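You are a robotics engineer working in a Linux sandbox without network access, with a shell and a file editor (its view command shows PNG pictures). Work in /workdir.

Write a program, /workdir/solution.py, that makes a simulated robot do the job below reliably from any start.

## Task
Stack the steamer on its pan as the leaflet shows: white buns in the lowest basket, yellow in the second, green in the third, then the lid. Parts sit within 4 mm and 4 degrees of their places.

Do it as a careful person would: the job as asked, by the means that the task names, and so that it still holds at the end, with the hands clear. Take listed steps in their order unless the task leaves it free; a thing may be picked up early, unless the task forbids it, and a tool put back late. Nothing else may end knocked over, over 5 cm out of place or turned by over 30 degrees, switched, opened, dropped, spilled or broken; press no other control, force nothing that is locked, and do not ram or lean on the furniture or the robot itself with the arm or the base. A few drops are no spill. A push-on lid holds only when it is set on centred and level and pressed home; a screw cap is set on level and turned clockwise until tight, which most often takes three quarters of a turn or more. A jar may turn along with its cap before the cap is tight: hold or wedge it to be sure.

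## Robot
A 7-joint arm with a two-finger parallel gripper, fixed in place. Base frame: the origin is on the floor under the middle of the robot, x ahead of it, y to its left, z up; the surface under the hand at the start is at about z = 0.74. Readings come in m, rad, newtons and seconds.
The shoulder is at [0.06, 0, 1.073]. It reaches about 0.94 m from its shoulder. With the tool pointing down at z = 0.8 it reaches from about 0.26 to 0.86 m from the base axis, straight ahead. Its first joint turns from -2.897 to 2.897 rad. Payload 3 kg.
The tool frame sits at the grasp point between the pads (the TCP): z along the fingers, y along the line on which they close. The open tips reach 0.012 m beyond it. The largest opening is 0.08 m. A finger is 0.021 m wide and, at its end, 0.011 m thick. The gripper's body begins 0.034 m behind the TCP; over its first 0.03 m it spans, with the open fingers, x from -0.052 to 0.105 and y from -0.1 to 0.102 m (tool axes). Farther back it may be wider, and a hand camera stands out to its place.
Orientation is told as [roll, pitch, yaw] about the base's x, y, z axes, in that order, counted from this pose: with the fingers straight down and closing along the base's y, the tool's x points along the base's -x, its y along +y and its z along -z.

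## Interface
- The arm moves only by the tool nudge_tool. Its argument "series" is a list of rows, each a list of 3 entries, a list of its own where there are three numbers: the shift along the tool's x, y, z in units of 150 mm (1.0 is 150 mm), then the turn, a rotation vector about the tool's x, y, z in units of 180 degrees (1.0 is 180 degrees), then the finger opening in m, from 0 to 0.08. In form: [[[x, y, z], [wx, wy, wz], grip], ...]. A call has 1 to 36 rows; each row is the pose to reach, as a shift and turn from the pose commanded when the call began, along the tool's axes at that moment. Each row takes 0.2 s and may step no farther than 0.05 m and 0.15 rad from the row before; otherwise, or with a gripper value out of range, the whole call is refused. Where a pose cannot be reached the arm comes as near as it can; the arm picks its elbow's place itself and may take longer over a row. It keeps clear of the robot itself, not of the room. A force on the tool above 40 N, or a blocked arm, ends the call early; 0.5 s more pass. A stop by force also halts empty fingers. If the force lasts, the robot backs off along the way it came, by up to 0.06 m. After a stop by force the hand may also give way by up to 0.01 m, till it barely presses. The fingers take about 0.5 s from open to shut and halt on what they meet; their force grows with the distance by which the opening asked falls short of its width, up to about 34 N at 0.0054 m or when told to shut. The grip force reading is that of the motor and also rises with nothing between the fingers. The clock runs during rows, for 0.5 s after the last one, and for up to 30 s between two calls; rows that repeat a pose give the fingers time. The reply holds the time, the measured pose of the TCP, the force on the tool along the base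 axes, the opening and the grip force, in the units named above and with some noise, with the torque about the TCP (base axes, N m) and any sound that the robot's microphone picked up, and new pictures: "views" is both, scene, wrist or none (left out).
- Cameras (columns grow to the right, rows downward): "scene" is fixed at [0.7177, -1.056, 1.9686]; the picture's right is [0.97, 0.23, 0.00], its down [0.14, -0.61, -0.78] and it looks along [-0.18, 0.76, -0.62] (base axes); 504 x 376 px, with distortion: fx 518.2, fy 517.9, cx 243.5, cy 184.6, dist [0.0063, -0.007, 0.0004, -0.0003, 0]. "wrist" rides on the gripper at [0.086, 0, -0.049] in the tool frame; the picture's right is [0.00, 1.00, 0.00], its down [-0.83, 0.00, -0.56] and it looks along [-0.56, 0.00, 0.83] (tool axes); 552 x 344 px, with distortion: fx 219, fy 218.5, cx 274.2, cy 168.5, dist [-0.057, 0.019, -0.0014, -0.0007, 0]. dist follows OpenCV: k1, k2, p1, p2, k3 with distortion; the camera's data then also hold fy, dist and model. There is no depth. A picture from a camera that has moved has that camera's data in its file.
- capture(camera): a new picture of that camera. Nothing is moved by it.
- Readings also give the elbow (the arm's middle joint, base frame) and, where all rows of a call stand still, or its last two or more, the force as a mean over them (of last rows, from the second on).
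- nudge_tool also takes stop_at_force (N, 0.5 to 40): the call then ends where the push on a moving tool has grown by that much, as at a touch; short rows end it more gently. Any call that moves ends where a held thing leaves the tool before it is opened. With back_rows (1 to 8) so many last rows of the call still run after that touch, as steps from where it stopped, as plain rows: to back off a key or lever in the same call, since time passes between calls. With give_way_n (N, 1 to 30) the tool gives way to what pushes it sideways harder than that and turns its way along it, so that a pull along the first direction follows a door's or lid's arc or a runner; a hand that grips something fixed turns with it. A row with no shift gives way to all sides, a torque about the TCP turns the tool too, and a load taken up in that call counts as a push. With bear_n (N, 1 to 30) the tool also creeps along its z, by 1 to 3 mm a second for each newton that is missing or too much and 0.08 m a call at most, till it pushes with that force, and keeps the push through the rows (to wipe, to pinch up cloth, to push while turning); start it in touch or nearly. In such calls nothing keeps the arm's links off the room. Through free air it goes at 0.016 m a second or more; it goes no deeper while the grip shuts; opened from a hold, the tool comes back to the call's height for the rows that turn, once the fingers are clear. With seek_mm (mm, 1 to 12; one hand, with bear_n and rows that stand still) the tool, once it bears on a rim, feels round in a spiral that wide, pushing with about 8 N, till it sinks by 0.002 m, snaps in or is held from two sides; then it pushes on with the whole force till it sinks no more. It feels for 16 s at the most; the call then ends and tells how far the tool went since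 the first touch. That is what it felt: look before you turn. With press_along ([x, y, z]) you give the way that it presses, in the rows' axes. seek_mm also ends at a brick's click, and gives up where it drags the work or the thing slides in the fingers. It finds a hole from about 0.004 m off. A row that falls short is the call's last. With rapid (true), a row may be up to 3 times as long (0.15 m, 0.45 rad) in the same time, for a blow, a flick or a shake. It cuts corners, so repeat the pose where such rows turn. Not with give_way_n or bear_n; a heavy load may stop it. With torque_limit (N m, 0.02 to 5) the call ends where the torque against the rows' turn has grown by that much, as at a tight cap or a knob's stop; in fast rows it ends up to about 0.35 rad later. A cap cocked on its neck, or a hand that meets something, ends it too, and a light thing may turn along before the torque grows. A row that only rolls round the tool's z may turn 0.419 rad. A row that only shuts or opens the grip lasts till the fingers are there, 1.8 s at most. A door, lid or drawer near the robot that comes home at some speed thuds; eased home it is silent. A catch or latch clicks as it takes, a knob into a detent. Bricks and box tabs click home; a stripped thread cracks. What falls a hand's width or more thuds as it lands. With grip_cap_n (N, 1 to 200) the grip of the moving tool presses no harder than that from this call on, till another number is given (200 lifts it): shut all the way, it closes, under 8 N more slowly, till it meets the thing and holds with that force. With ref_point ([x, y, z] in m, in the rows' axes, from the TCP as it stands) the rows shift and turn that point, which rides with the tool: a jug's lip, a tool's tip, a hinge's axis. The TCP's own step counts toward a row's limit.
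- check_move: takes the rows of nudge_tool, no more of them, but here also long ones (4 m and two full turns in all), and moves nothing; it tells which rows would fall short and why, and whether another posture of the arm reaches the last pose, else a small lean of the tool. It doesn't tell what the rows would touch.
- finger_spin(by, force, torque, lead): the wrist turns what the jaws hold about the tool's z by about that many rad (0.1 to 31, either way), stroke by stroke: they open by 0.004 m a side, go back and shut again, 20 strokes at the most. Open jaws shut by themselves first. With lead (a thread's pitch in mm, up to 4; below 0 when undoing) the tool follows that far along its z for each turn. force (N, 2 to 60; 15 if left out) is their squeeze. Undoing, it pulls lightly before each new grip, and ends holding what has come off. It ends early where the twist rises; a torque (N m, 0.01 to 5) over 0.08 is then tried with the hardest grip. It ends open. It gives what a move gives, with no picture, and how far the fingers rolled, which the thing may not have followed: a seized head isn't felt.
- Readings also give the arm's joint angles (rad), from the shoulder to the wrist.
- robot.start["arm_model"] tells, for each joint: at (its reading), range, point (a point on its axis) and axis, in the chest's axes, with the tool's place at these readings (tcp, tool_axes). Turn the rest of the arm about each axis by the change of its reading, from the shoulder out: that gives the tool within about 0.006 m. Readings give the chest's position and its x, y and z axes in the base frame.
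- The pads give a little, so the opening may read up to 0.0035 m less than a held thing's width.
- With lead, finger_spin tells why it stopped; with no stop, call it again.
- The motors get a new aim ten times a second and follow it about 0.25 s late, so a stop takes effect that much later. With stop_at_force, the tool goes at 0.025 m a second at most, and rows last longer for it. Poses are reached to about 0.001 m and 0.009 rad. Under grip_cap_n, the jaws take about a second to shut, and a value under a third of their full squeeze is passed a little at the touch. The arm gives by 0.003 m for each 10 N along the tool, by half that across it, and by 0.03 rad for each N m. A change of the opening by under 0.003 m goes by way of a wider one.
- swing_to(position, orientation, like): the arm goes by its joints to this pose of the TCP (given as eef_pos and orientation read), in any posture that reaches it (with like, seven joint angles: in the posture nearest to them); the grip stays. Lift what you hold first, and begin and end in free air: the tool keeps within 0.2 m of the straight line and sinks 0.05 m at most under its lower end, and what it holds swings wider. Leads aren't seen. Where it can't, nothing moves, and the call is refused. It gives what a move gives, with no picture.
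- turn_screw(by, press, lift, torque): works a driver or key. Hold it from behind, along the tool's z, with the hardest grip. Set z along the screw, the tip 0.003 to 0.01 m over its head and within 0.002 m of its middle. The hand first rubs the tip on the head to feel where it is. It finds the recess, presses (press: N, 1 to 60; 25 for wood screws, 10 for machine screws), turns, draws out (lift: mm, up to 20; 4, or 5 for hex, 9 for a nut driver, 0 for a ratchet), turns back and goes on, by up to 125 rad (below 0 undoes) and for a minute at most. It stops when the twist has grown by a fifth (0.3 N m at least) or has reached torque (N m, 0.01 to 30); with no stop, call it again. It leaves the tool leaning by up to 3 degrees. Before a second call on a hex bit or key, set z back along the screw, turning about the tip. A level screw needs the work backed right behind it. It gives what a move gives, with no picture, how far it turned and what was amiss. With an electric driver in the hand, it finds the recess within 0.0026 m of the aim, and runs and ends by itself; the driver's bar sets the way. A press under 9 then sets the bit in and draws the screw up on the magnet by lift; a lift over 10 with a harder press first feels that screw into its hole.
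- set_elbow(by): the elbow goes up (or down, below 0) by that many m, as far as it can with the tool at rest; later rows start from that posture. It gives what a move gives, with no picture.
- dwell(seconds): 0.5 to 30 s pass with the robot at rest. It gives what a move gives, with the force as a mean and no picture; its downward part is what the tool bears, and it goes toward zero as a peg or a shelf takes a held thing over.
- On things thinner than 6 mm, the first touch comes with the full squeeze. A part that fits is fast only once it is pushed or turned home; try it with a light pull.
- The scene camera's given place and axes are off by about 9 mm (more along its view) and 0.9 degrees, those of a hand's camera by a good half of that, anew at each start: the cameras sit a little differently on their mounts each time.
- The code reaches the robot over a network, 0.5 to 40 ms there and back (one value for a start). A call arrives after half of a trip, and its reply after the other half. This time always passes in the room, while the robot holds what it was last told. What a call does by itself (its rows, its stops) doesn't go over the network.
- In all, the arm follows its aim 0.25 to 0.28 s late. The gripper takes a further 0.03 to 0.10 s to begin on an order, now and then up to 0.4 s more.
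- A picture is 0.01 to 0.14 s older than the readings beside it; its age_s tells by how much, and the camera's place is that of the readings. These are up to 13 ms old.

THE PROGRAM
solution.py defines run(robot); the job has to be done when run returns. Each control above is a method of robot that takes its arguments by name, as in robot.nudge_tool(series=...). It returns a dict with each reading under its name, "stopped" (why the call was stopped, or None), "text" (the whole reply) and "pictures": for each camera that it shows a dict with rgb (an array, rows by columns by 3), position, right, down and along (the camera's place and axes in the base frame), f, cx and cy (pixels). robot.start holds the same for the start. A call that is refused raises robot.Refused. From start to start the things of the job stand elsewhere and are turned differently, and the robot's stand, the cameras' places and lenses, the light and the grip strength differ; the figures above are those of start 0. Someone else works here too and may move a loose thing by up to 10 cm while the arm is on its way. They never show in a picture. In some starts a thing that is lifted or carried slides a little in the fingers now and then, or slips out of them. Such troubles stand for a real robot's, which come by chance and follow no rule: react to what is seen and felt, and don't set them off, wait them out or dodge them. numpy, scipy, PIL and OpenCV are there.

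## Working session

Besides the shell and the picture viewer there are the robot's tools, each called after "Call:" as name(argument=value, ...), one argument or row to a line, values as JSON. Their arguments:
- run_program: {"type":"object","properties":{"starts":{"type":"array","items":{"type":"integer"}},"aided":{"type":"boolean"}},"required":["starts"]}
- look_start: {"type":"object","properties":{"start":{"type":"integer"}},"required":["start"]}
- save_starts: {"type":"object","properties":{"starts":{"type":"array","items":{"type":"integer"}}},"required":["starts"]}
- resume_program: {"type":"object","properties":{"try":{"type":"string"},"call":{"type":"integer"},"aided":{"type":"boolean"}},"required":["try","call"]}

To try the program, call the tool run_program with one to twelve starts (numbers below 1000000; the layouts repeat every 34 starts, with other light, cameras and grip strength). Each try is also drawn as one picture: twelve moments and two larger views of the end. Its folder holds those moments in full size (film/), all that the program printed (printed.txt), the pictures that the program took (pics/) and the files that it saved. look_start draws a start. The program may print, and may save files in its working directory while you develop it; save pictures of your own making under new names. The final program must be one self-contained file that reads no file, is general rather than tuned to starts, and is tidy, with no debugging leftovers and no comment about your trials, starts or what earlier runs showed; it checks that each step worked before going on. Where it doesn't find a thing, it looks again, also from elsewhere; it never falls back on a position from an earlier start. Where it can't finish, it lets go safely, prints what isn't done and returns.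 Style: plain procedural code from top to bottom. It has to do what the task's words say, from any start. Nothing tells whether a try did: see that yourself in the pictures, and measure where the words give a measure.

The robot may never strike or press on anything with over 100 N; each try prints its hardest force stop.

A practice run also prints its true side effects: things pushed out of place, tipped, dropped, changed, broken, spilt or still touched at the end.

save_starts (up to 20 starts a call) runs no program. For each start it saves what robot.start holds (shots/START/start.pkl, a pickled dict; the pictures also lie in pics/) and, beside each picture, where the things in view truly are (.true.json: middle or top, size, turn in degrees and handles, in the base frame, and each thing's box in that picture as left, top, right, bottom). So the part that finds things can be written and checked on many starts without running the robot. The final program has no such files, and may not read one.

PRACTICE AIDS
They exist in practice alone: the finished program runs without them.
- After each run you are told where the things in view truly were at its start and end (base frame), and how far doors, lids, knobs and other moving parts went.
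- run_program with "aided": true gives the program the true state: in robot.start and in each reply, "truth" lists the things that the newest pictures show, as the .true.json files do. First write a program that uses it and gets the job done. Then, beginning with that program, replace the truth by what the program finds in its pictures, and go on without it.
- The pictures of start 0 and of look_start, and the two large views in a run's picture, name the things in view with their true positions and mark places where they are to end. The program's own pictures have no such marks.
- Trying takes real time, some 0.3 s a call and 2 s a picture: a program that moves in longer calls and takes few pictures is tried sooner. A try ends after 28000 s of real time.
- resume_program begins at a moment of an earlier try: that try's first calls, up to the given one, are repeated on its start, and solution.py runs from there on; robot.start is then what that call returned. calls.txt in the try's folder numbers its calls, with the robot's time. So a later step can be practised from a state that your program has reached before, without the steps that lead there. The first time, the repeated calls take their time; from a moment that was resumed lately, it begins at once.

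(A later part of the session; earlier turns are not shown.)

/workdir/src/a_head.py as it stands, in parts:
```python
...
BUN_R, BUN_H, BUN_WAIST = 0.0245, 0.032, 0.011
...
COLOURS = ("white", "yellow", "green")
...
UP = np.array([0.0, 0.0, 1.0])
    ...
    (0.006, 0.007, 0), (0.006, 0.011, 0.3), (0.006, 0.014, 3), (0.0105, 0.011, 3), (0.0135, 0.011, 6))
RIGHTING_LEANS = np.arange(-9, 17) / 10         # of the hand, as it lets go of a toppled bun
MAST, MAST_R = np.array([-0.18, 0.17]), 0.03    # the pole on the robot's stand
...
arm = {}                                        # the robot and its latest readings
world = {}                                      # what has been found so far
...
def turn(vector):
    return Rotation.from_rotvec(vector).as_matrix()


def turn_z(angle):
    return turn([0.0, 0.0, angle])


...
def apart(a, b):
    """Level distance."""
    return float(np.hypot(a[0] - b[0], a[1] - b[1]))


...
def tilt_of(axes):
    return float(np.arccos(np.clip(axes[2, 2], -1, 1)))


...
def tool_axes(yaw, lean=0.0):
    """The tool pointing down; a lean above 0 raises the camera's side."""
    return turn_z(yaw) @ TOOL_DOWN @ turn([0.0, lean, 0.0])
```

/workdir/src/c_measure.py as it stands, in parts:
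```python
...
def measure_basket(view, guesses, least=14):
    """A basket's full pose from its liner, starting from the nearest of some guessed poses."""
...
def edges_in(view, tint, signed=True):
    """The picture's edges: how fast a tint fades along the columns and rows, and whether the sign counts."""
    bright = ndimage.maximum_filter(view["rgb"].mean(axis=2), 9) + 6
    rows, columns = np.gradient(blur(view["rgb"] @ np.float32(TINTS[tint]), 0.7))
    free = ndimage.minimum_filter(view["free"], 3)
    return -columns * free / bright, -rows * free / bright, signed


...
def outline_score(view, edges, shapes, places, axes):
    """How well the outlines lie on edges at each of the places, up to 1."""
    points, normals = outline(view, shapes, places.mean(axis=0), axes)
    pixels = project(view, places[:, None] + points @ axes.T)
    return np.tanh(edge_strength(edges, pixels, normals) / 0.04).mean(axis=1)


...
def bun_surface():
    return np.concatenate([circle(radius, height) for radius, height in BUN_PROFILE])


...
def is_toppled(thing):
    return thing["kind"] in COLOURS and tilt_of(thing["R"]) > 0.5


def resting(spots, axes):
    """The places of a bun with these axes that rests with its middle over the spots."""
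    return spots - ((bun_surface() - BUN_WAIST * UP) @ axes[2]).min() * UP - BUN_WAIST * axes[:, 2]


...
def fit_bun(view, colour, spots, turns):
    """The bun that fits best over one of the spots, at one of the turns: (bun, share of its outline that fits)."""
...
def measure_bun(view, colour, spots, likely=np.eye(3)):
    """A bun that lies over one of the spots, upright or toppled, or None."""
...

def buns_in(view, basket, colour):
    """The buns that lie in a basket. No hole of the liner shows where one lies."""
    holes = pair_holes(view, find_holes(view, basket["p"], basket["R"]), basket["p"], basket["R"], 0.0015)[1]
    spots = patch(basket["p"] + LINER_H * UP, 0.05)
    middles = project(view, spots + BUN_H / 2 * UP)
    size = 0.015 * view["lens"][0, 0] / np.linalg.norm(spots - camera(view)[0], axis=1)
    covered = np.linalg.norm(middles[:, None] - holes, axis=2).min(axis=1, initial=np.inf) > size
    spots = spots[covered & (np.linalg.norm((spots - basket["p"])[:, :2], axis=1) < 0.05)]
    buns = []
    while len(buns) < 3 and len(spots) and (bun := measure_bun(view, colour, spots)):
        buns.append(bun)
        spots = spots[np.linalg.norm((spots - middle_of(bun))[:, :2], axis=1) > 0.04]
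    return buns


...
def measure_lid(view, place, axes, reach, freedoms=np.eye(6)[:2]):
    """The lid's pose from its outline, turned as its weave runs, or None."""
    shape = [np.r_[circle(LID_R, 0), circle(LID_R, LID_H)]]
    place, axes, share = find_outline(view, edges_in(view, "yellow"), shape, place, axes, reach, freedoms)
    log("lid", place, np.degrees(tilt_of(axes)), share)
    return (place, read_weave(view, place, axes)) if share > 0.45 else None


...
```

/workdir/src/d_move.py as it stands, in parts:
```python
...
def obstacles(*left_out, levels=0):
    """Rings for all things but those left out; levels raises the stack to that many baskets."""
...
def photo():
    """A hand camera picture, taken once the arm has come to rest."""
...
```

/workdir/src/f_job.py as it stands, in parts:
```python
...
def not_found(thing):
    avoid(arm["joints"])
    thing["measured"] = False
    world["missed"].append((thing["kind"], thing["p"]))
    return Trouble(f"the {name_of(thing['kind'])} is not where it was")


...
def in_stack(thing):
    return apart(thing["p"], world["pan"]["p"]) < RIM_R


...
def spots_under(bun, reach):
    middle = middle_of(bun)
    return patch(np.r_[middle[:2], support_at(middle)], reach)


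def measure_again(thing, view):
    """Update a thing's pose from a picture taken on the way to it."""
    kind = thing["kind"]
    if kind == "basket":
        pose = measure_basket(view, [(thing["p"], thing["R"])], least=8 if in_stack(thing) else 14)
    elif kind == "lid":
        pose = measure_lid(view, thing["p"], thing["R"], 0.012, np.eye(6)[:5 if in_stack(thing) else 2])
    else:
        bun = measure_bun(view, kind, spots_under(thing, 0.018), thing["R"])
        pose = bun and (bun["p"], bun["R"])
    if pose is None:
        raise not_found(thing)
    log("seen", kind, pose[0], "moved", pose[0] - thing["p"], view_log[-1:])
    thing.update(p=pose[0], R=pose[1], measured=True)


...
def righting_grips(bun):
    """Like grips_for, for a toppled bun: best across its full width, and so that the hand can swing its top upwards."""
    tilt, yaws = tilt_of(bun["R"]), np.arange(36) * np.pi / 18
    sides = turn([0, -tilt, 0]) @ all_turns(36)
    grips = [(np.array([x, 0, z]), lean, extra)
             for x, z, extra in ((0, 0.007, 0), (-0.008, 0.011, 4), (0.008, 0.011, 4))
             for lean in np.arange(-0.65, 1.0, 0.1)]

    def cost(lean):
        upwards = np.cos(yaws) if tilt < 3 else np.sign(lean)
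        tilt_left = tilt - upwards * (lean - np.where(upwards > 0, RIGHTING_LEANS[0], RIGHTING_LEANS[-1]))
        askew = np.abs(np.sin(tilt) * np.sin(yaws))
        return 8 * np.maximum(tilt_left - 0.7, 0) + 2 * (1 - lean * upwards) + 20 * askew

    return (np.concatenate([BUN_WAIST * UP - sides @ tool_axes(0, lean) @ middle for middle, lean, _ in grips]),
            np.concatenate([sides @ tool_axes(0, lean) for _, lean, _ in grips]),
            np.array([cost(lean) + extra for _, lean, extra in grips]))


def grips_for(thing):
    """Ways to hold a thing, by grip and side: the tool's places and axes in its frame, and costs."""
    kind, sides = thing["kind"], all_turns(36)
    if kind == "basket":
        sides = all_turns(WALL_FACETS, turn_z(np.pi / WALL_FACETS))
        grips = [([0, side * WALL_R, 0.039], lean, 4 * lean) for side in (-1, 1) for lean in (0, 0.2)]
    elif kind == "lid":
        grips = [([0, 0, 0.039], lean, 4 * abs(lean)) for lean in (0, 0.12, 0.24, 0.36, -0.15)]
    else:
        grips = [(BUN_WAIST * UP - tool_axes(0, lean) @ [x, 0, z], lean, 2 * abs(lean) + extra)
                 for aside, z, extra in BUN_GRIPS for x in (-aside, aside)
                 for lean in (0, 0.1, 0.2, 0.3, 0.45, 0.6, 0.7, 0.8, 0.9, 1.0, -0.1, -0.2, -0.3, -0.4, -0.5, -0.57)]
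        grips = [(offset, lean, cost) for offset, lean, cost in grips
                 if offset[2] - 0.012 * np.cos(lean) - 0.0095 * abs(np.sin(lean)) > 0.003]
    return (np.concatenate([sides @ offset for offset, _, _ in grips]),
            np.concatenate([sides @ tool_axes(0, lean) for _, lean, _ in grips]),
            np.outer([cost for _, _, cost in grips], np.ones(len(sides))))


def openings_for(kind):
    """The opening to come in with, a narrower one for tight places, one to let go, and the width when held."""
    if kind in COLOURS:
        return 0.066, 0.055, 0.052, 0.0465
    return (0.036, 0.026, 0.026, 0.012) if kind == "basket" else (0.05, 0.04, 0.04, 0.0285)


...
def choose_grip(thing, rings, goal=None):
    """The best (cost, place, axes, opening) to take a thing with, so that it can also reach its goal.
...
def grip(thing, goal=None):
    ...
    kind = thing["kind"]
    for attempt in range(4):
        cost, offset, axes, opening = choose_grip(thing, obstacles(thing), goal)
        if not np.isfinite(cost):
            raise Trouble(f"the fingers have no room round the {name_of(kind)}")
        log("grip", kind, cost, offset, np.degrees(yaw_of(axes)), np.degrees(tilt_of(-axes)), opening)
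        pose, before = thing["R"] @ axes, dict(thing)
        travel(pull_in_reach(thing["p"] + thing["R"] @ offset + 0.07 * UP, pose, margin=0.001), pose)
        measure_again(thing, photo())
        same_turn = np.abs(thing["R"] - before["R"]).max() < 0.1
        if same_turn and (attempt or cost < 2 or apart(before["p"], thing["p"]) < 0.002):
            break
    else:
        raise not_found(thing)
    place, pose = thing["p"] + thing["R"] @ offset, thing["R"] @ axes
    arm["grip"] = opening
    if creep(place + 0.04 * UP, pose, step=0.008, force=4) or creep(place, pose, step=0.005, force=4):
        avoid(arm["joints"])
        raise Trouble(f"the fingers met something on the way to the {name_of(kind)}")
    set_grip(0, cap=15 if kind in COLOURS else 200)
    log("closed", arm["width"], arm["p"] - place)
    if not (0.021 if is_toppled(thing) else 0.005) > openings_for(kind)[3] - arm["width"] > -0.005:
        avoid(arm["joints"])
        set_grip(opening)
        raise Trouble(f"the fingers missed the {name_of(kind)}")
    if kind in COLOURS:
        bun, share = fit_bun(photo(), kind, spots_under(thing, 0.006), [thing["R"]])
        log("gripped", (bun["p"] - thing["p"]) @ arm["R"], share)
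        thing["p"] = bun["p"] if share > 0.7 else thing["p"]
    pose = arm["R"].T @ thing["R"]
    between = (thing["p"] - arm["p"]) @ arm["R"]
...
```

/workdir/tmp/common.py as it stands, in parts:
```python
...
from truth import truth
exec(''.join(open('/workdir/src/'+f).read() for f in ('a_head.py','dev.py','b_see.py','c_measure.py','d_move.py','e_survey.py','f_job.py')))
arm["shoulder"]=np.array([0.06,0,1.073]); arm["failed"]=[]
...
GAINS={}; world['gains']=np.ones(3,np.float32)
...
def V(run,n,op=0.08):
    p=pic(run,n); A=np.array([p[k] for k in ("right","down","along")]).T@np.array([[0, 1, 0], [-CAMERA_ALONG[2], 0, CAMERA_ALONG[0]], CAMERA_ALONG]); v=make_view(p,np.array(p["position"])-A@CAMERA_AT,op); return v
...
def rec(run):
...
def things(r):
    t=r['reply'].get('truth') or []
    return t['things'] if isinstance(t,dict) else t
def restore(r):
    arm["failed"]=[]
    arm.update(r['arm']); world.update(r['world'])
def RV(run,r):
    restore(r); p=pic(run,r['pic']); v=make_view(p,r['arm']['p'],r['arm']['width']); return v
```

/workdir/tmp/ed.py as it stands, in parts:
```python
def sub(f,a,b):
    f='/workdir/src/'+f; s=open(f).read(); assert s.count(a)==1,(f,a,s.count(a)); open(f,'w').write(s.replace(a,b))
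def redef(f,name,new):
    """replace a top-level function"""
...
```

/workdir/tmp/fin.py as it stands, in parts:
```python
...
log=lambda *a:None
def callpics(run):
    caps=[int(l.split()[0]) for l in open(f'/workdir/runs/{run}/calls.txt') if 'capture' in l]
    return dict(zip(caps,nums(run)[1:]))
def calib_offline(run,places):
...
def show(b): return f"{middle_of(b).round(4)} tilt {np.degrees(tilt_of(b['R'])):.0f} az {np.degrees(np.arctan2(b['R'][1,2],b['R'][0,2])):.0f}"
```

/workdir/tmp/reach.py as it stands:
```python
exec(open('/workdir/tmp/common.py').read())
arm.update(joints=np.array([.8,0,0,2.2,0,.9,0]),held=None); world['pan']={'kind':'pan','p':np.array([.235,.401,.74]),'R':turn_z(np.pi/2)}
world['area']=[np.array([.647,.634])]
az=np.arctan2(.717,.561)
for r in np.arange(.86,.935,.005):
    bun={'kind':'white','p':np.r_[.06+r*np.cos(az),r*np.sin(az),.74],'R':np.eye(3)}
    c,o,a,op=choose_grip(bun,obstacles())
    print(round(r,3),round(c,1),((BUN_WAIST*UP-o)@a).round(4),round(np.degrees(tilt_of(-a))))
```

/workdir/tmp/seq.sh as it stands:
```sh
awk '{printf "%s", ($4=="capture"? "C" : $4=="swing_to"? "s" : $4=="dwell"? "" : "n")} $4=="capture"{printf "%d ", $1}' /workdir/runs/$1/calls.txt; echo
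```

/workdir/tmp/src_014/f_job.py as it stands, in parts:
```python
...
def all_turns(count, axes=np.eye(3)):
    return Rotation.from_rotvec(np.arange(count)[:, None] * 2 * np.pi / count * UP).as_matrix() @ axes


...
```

```bash
cd /workdir && python3 - <<'EOF'
import sys; sys.path.insert(0,'tmp')
from ed import *
sub('c_measure.py','''def buns_in(view, basket, colour):''','''def measure_toppled(views, colour, spots, likely):
    """A toppled bun in the pose that suits several views, or None. One outline alone can fit more than one pose."""
    shapes, tries = [bun_surface()], []
    edges = [edges_in(view, colour, signed=colour != "white") for view in views]
    turns = [axes for tilt in np.radians(np.arange(32, 180, 10)) for axes in all_turns(24, turn([0, tilt, 0]))]
    for axes in [likely, np.eye(3), turn([0, np.pi, 0])] + turns:
        places = resting(spots, axes)
        score = np.mean([outline_score(view, seen, shapes, places, axes) for view, seen in zip(views, edges)], axis=0)
        tries.append((score.max() + 0.03 * (axes is likely), axes))
    bun, share = fit_bun(views[-1], colour, spots, [max(tries, key=lambda t: t[0])[1]])
    view_log.append(("multi", round(max(t[0] for t in tries), 2), round(tries[0][0], 2), round(float(share), 2)))
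    return bun if share > 0.5 else None


def buns_in(view, basket, colour):''')
redef('f_job.py','measure_again','''def measure_again(thing, views):
    """Update a thing's pose from the pictures taken on the way to it."""
    kind, view = thing["kind"], views[-1]
    if kind == "basket":
        pose = measure_basket(view, [(thing["p"], thing["R"])], least=8 if in_stack(thing) else 14)
    elif kind == "lid":
        pose = measure_lid(view, thing["p"], thing["R"], 0.012, np.eye(6)[:5 if in_stack(thing) else 2])
    else:
        bun = is_toppled(thing) and len(views) > 1 and measure_toppled(views, kind, spots_under(thing, 0.008), thing["R"])
        bun = bun or measure_bun(view, kind, spots_under(thing, 0.018), thing["R"])
        pose = bun and (bun["p"], bun["R"])
    if pose is None:
        raise not_found(thing)
    log("seen", kind, pose[0], "moved", pose[0] - thing["p"], view_log[-1:])
    thing.update(p=pose[0], R=pose[1], measured=True)
''')
sub('f_job.py','''    kind = thing["kind"]
    for attempt in range(4):''','''    kind, views = thing["kind"], []
    for attempt in range(4):''')
sub('f_job.py','''        measure_again(thing, photo())
''','''        views.append(photo())
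        measure_again(thing, views)
''')
EOF
cat > tmp/t2.py <<'EOF'
exec(open('/workdir/tmp/fin.py').read())
run='050_start266'; calib_offline(run,[(.169,.553)]); cp=callpics(run)
world['tray']={'p':np.array([.576,.343,.74]),'R':turn_z(np.pi/4)}; world['pan']={'p':np.array([.35,.447,.74])}
for seq in ((549,554,560,565),(599,604,610,615),(741,746,749,755)):
    b={'kind':'green','p':np.array([.538,.28,.744]),'R':np.eye(3)}; vs=[]
    for c in seq:
        vs.append(V(run,cp[c])); t=time.time(); measure_again(b,vs); print(c,show(b),view_log[-1],round(time.time()-t,1))
EOF
python3 tmp/t2.py 2>&1 | tail -14 | cut -c1-200
cat > tmp/t3.py <<'EOF'
exec(open('/workdir/tmp/fin.py').read())
for run in sorted(d.split('/')[-1] for p in sys.argv[1:] for d in glob.glob(f'/workdir/runs/{p}*')):
    R=[r for r in rec(run) if r['name']=='capture' and r['cam']=='wrist']; seqs=[]; prev=None
    for r in R:
        if 'grip' in r['by'] and r['arm']['width']>.075:
            if prev is not None and r['n']-prev['n']<9: seqs[-1].append(r)
            else: seqs.append([r])
            prev=r
        else: prev=None
    for seq in seqs:
        if len(seq)<2: continue
        r=seq[-1]; cand=[t for t in things(r) if t['name'].endswith('bun') and t.get('tilt',0)>25 and apart(t['centre'],r['arm']['p'])<.035]
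        if not cand: continue
        t=cand[0]; restore(seq[0]); b=min([x for x in world['loose'] if x['kind']==t['name'].split()[0]],key=lambda x:apart(x['p'],t['centre'])); b=dict(b); vs=[]; out=[]
        for q in seq:
            vs.append(RV(run,q))
            try: measure_again(b,vs); out.append(f"{np.degrees(tilt_of(b['R'])):.0f}/{np.degrees(np.arctan2(b['R'][1,2],b['R'][0,2])):.0f}"+(f"m{view_log[-1][3]}" if view_log[-1][0]=='multi' else ''))
            except Trouble: out.append('none')
        print(run[:3],run[9:],r['n'],t['name'][0],'true',t['tilt'],'|',' '.join(out),'| miss',round(1000*apart(b['p']+.016*b['R'][:,2],t['centre']),1),flush=True)
EOF
timeout 540 python3 tmp/t3.py 047 2>&1 | tail -40 | cut -c1-160
```

```text
calib 8 [ 0.0008  0.0006  0.0006  0.0031 -0.0065  0.0015  0.1703  0.5534  0.74    0.2075] 0.113
549 [0.5351 0.2773 0.7678] tilt 93 az -30 (0.36, 0.16, 0.81, 93, -30) 3.1
554 [0.5378 0.277  0.7662] tilt 132 az 120 ('multi', np.float64(0.99), np.float64(0.86), 0.83) 8.1
560 [0.5379 0.2775 0.7662] tilt 132 az 120 ('multi', np.float64(1.03), np.float64(1.03), 1.0) 11.6
565 [0.5378 0.2767 0.7662] tilt 132 az 120 ('multi', np.float64(1.0), np.float64(1.0), 0.69) 13.9
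599 [0.5353 0.2777 0.7678] tilt 93 az -30 (0.39, 0.12, 0.85, 93, -30) 2.6
604 [0.5379 0.2771 0.7662] tilt 132 az 120 ('multi', np.float64(0.99), np.float64(0.88), 0.85) 6.7
610 [0.5381 0.2774 0.7662] tilt 132 az 120 ('multi', np.float64(1.03), np.float64(1.03), 1.0) 9.6
615 [0.538  0.2766 0.7662] tilt 132 az 120 ('multi', np.float64(1.01), np.float64(1.01), 0.93) 12.8
741 [0.5351 0.2776 0.7678] tilt 93 az -30 (0.32, 0.11, 0.83, 93, -30) 2.3
746 [0.5381 0.2771 0.7662] tilt 132 az 120 ('multi', np.float64(1.0), np.float64(0.87), 0.85) 6.5
749 [0.5379 0.277  0.7662] tilt 132 az 120 ('multi', np.float64(1.02), np.float64(1.02), 0.82) 8.2
755 [0.5377 0.2776 0.7662] tilt 132 az 120 ('multi', np.float64(1.02), np.float64(1.02), 0.71) 10.1
047 207 145 w true 136 | 65/105 132/45m0.99 132/45m1.0 | miss 0.2
047 207 197 w true 152 | 152/-90 152/-90m0.89 | miss 0.6
047 208 243 w true 30 | 152/105 32/180m0.92 32/180m0.89 | miss 0.3
047 208 617 g true 152 | 152/-30 152/-30m0.94 | miss 0.4
047 209 690 g true 152 | 152/-75 152/-75m1.0 | miss 0.4
047 209 847 g true 152 | 152/30 142/15m0.89 142/15m0.99 | miss 0.8
047 210 677 y true 152 | 152/45 152/45m1.0 | miss 0.3
047 211 574 g true 152 | 152/-105 152/-105m0.85 | miss 0.2
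047 212 273 w true 93 | 93/-165 82/-150m0.83 82/-150m0.88 82/-150m0.81 | miss 0.4
047 212 329 w true 151 | 152/-150 152/-150m1.0 | miss 0.2
047 212 891 y true 151 | 152/180 152/180m1.0 | miss 1.3
047 212 952 y true 127 | 152/150 132/165m0.83 132/165m0.92 | miss 0.4
047 212 1007 y true 180 | 180/0 180/0m0.85 | miss 1.2
047 212 1072 y true 152 | 152/120 152/150m1.0 152/150m1.0 | miss 0.8
```

```bash
cd /workdir && python3 - <<'EOF'
import sys; sys.path.insert(0,'tmp')
from ed import *
sub('a_head.py','''RIGHTING_LEANS =''','''FAR_GRIPS = (                                   # the same for a pinch with the fingertips, at the arm's full stretch
    (0.007, 0.0185, 10), (0.0105, 0.022, 14), (0.014, 0.0255, 18))
RIGHTING_LEANS =''')
sub('f_job.py','''             for lean in np.arange(-0.65, 1.0, 0.1)]
''','''             for lean in np.arange(-0.65, 1.0, 0.1)]
    grips += [(np.array([x, 0, z]), lean, extra) for x, z, extra in FAR_GRIPS for lean in (0.65, 0.8)]
''')
sub('f_job.py','''        grips = [(offset, lean, cost) for offset, lean, cost in grips
''','''        grips += [(BUN_WAIST * UP - tool_axes(0, lean) @ [x, 0, z], lean, cost)
                  for x, z, cost in FAR_GRIPS for lean in (0.6, 0.7, 0.8)]
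        grips = [(offset, lean, cost) for offset, lean, cost in grips
''')
sub('f_job.py','''    if not (0.021 if is_toppled(thing) else 0.005) > openings_for(kind)[3] - arm["width"] > -0.005:
''','''    off_waist = kind in COLOURS and (is_toppled(thing) or apart(place, thing["p"]) > 0.02)
    if not -0.005 < openings_for(kind)[3] - arm["width"] < (0.021 if off_waist else 0.005):
''')
sub('f_job.py','''        bun = is_toppled(thing) and len(views) > 1 and measure_toppled(views, kind, spots_under(thing, 0.008), thing["R"])
        bun = bun or measure_bun''','''        bun = None
        if is_toppled(thing) and len(views) > 1:
            bun = measure_toppled(views, kind, spots_under(thing, 0.008), thing["R"])
        bun = bun or measure_bun''')
EOF
python3 tmp/reach.py; cat >> tmp/reach.py <<'EOF'
for r in np.arange(.86,.93,.005):
    bun={'kind':'basket','p':np.r_[.06+r*np.cos(1.3),r*np.sin(1.3),.74],'R':np.eye(3)}
    c,o,a,op=choose_grip(bun,obstacles())
    print('basket',round(r,3),round(c,1),o.round(3),round(np.degrees(tilt_of(-a))))
EOF
python3 tmp/reach.py | grep basket; bash tmp/seq.sh 050_start270 | cut -c1-420; python3 - <<'EOF'
exec(open('/workdir/tmp/fin.py').read())
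calib_offline('050_start270',[(.034,.553),(.044,.348)]); print(GAINS)
EOF
grep -rn "def RESUME" -A12 tmp/*.py | head -30 | cut -c1-220
```

```text
0.86 1.6 [-0.006  0.     0.011] 23
0.865 1.6 [-0.006  0.     0.011] 23
0.87 2.0 [ 0.006 -0.     0.011] 29
0.875 2.2 [-0.006 -0.     0.007] 34
0.88 2.4 [-0.006 -0.     0.007] 40
0.885 2.7 [-0.006 -0.     0.011] 40
0.89 5.3 [ 0.006 -0.     0.014] 34
0.895 11.0 [0.007  0.     0.0185] 40
0.9 11.1 [ 0.007  -0.      0.0185] 40
0.905 15.1 [0.0105 0.     0.022 ] 40
0.91 19.1 [ 0.014  -0.      0.0255] 40
0.915 inf [-0.006  0.     0.007] 0
0.92 inf [-0.006  0.     0.007] 0
0.925 inf [-0.006  0.     0.007] 0
0.93 inf [-0.006  0.     0.007] 0
0.935 inf [-0.006  0.     0.007] 0
basket 0.86 0.7 [-0.041 -0.062  0.039] 0
basket 0.865 0.7 [-0.041 -0.062  0.039] 0
basket 0.87 0.8 [-0.014 -0.073  0.039] 0
basket 0.875 1.6 [ 0.014 -0.073  0.039] 11
basket 0.88 1.6 [ 0.014 -0.073  0.039] 11
basket 0.885 inf [ 0.014 -0.073  0.039] 0
basket 0.89 inf [ 0.014 -0.073  0.039] 0
basket 0.895 inf [ 0.014 -0.073  0.039] 0
basket 0.9 inf [ 0.014 -0.073  0.039] 0
basket 0.905 inf [ 0.014 -0.073  0.039] 0
basket 0.91 inf [ 0.014 -0.073  0.039] 0
basket 0.915 inf [ 0.014 -0.073  0.039] 0
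basket 0.92 inf [ 0.014 -0.073  0.039] 0
basket 0.925 inf [ 0.014 -0.073  0.039] 0
basket 0.93 inf [ 0.014 -0.073  0.039] 0
sC3 sC6 sC9 sC12 sC15 sC18 sC21 sC24 ssC28 sC31 sC34 sC37 sC40 sC43 sC46 sC49 ssC53 sC56 nnnnnssC65 nnnnnnnnsC76 sssC81 nnnC86 nnsssnnnnnnnnsC102 sssC107 nnnC112 nnsssnnnnnnnnsC128 ssC132 nnssC138 sC141 sC144 sC147 sC150 sC153 sC156 sC159 nnssC165 sC168 sC171 sC174 sC177 sC180 sC183 sC186 nnssC192 sC195 sC198 sC201 sC204 sC207 sC210 sC213 nnssC219 sC222 sC225 sC228 sC231 sC234 sC237 sC240 nnssC246 sC249 sC252 sC255 s
calib 7 [-0.      0.0007 -0.0026 -0.0052 -0.0081  0.0048  0.0334  0.5508  0.7399 -0.5718] 0.142
{'050_start270': array([0.9868, 1.    , 1.0574], dtype=float32)}
tmp/exp4.py:33:def RESUME():
tmp/exp4.py-34-    load_state("026_start46", 105)
tmp/exp4.py-35-    world.update(gains=np.ones(3, np.float32), blocked=[]); arm["n"] = 0
tmp/exp4.py-36-    take_reading(arm["robot"].start)
tmp/exp4.py-37-    topple(np.radians(10))
tmp/exp4.py-38-    return len(world["stack"]) + len(world["laid"]), 1, False
tmp/exp4.py-39-
tmp/exp4.py-40-_loose = loose
tmp/exp4.py-41-def loose(kind):
tmp/exp4.py-42-    things = _loose(kind)
tmp/exp4.py-43-    if kind == "white":
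tmp/exp4.py-44-        if world["laid"] and len(world["laid"]) > LAID0[0]: world["stalls"] = 99; raise Trouble("test over")
tmp/exp4.py-45-        return sorted(things, key=lambda t: (not in_stack(t), t["p"][0]))[:1]
--
tmp/exp6.py:10:def RESUME():
tmp/exp6.py-11-    load_state("040_start160", 96)
tmp/exp6.py-12-    view = photo()
tmp/exp6.py-13-    basket = min(loose("basket"), key=lambda thing: apart(thing["p"], world["pan"]["p"]))
tmp/exp6.py-14-    T = arm["truth"]["things"] if isinstance(arm["truth"], dict) else arm["truth"]
tmp/exp6.py-15-    t = min((t for t in T if "basket" in t["name"]), key=lambda t: apart(t["centre"], basket["p"]))
tmp/exp6.py-16-    small = {k: (v.astype(np.float16) if k in ("light", "free") else v) for k, v in view.items() if k in ("tool", "given", "lens", "dist", "light", "free")}
tmp/exp6.py-17-    pickle.dump([dict(view=small, pose=(basket["p"], basket["R"]), truth=t, mount=world["mount"], roll=None, table=world["table"])], open("stitch.pkl", "wb"))
tmp/exp6.py-18-    print(t, np.degrees(yaw_of(read_stitches(view, basket["p"], basket["R"]))))
tmp/exp6.py-19-    world["stalls"] = 99
tmp/exp6.py-20-    return 0, 0, True
```

```bash
cd /workdir && ls && ls src tmp | head -150 && cat mk.sh && cat tmp/strip.py && wc -l src/*
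```

```text
lib0.py
mk.sh
pics
runs
shots
solution.py
src
start0
tmp
src:
a_head.py
b_see.py
c_measure.py
d_move.py
dev.py
e_survey.py
f_job.py

tmp:
a.png
acc.py
aid.py
arm.py
b.png
b0.py
b1.py
b2.py
b3.py
b4.py
bench.py
c1.py
c2.py
c3.py
c4.py
c5.py
cal.py
cast.pkl
cast.py
cast2.py
cc.py
col.pkl
col.py
common.py
corr1.npy
crop.py
ds.py
ds1.pkl
e1.py
e2.py
e3.py
e4.py
ed.py
ev.pkl
exp1.py
exp2.py
exp4.py
exp5.py
exp6.py
exp7.py
exph.py
feas.py
fin.py
final_048.py
final_050.py
hull.py
inj.py
inj2.py
inj3.py
l1.py
l2.py
l3.py
leaf.png
leaf.py
leaf2.py
lg.sh
lint.py
m.py
m_scene_0.png
m_scene_12.png
m_scene_24.png
m_wrist_0.png
m_wrist_12.png
m_wrist_24.png
mkds.py
mm.py
mock.py
mock1.pkl
mock12.pkl
mock17.pkl
mock2.pkl
mock20.pkl
mock27.pkl
mock31.pkl
mock32.pkl
mock4.pkl
mont.py
o1
o2
p0.png
p1.png
p2.png
p3.png
probe.py
prof.py
q.py
r1.py
r2.py
reach.py
seq.sh
slips.py
src_014
src_021
src_023
src_031
src_039
src_044
src_047
st.py
strip.py
surv.py
t1.py
t10.py
t11.py
t12.py
t13.py
t14.py
t15.py
t16.py
t17.py
t18.py
t19.py
t2.py
t20.py
t21.py
t22.py
t23.py
t24.py
t25.py
t26.py
t27.py
t28.py
t29.py
t3.py
t30.py
t31.py
t32.py
t33.py
t4.py
t5.py
t6.py
t7.py
t8.py
t9.py
t_h.py
t_meas.py
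t_spot.py
tr.py
truth.py
verify.py
#!/bin/bash
cd /workdir; cat src/a_head.py src/dev.py src/b_see.py src/c_measure.py src/d_move.py src/e_survey.py src/f_job.py "$@" > solution.py; python3 -c "import ast;ast.parse(open('solution.py').read())"
"""build the final solution.py from src/ without the development lines"""
import re, ast
text = ''.join(open(f'/workdir/src/{n}.py').read() for n in ('a_head','b_see','c_measure','d_move','e_survey','f_job'))
keep = []
for line in text.split('\n'):
    s = line.strip()
    if s.endswith('# dev') or re.match(r'(if .*: )?(log|log_world|dump)\(', s) or s.startswith('view_log'):
        continue
    keep.append(line)
out = re.sub(r'\n{4,}', '\n\n\n', '\n'.join(keep))
out = re.sub(r'([^\n])\n\n(# -{20,})', r'\1\n\n\n\2', out)
ast.parse(out)
assert not re.search(r'(?<![.\w])(log|dump|view_log|log_world|RESUME|Recorder|truth)\b(?! brightness)', out), re.findall(r'.*(?<![.\w])(?:log|dump|view_log|truth)\b.*', out)
open('/workdir/solution.py', 'w').write(out)
print(len(out.split('\n')), 'lines; longest', max(map(len, out.split('\n'))))
  135 src/a_head.py
  229 src/b_see.py
  319 src/c_measure.py
  335 src/d_move.py
   29 src/dev.py
  153 src/e_survey.py
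  658 src/f_job.py
 1858 total
```

```bash
cd /workdir && python3 tmp/strip.py >/dev/null; diff tmp/final_050.py solution.py | head -200; cp tmp/final_050.py solution.py
```

```text
47a48,49
> FAR_GRIPS = (                                   # the same for a pinch with the fingertips, at the arm's full stretch
>     (0.007, 0.0185, 10), (0.0105, 0.022, 14), (0.014, 0.0255, 18))
600a603,615
> def measure_toppled(views, colour, spots, likely):
>     """A toppled bun in the pose that suits several views, or None. One outline alone can fit more than one pose."""
>     shapes, tries = [bun_surface()], []
>     edges = [edges_in(view, colour, signed=colour != "white") for view in views]
>     turns = [axes for tilt in np.radians(np.arange(32, 180, 10)) for axes in all_turns(24, turn([0, tilt, 0]))]
>     for axes in [likely, np.eye(3), turn([0, np.pi, 0])] + turns:
>         places = resting(spots, axes)
>         score = np.mean([outline_score(view, seen, shapes, places, axes) for view, seen in zip(views, edges)], axis=0)
>         tries.append((score.max() + 0.03 * (axes is likely), axes))
>     bun, share = fit_bun(views[-1], colour, spots, [max(tries, key=lambda t: t[0])[1]])
>     return bun if share > 0.5 else None
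> 
> 
1266,1268c1281,1283
< def measure_again(thing, view):
<     """Update a thing's pose from a picture taken on the way to it."""
<     kind = thing["kind"]
---
> def measure_again(thing, views):
>     """Update a thing's pose from the pictures taken on the way to it."""
>     kind, view = thing["kind"], views[-1]
1274c1289,1292
<         bun = measure_bun(view, kind, spots_under(thing, 0.018), thing["R"])
---
>         bun = None
>         if is_toppled(thing) and len(views) > 1:
>             bun = measure_toppled(views, kind, spots_under(thing, 0.008), thing["R"])
>         bun = bun or measure_bun(view, kind, spots_under(thing, 0.018), thing["R"])
1304a1323
>     grips += [(np.array([x, 0, z]), lean, extra) for x, z, extra in FAR_GRIPS for lean in (0.65, 0.8)]
1328a1348,1349
>         grips += [(BUN_WAIST * UP - tool_axes(0, lean) @ [x, 0, z], lean, cost)
>                   for x, z, cost in FAR_GRIPS for lean in (0.6, 0.7, 0.8)]
1405c1426
<     kind = thing["kind"]
---
>     kind, views = thing["kind"], []
1412c1433,1434
<         measure_again(thing, photo())
---
>         views.append(photo())
>         measure_again(thing, views)
1424c1446,1447
<     if not (0.021 if is_toppled(thing) else 0.005) > openings_for(kind)[3] - arm["width"] > -0.005:
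---
>     off_waist = kind in COLOURS and (is_toppled(thing) or apart(place, thing["p"]) > 0.02)
>     if not -0.005 < openings_for(kind)[3] - arm["width"] < (0.021 if off_waist else 0.005):
```

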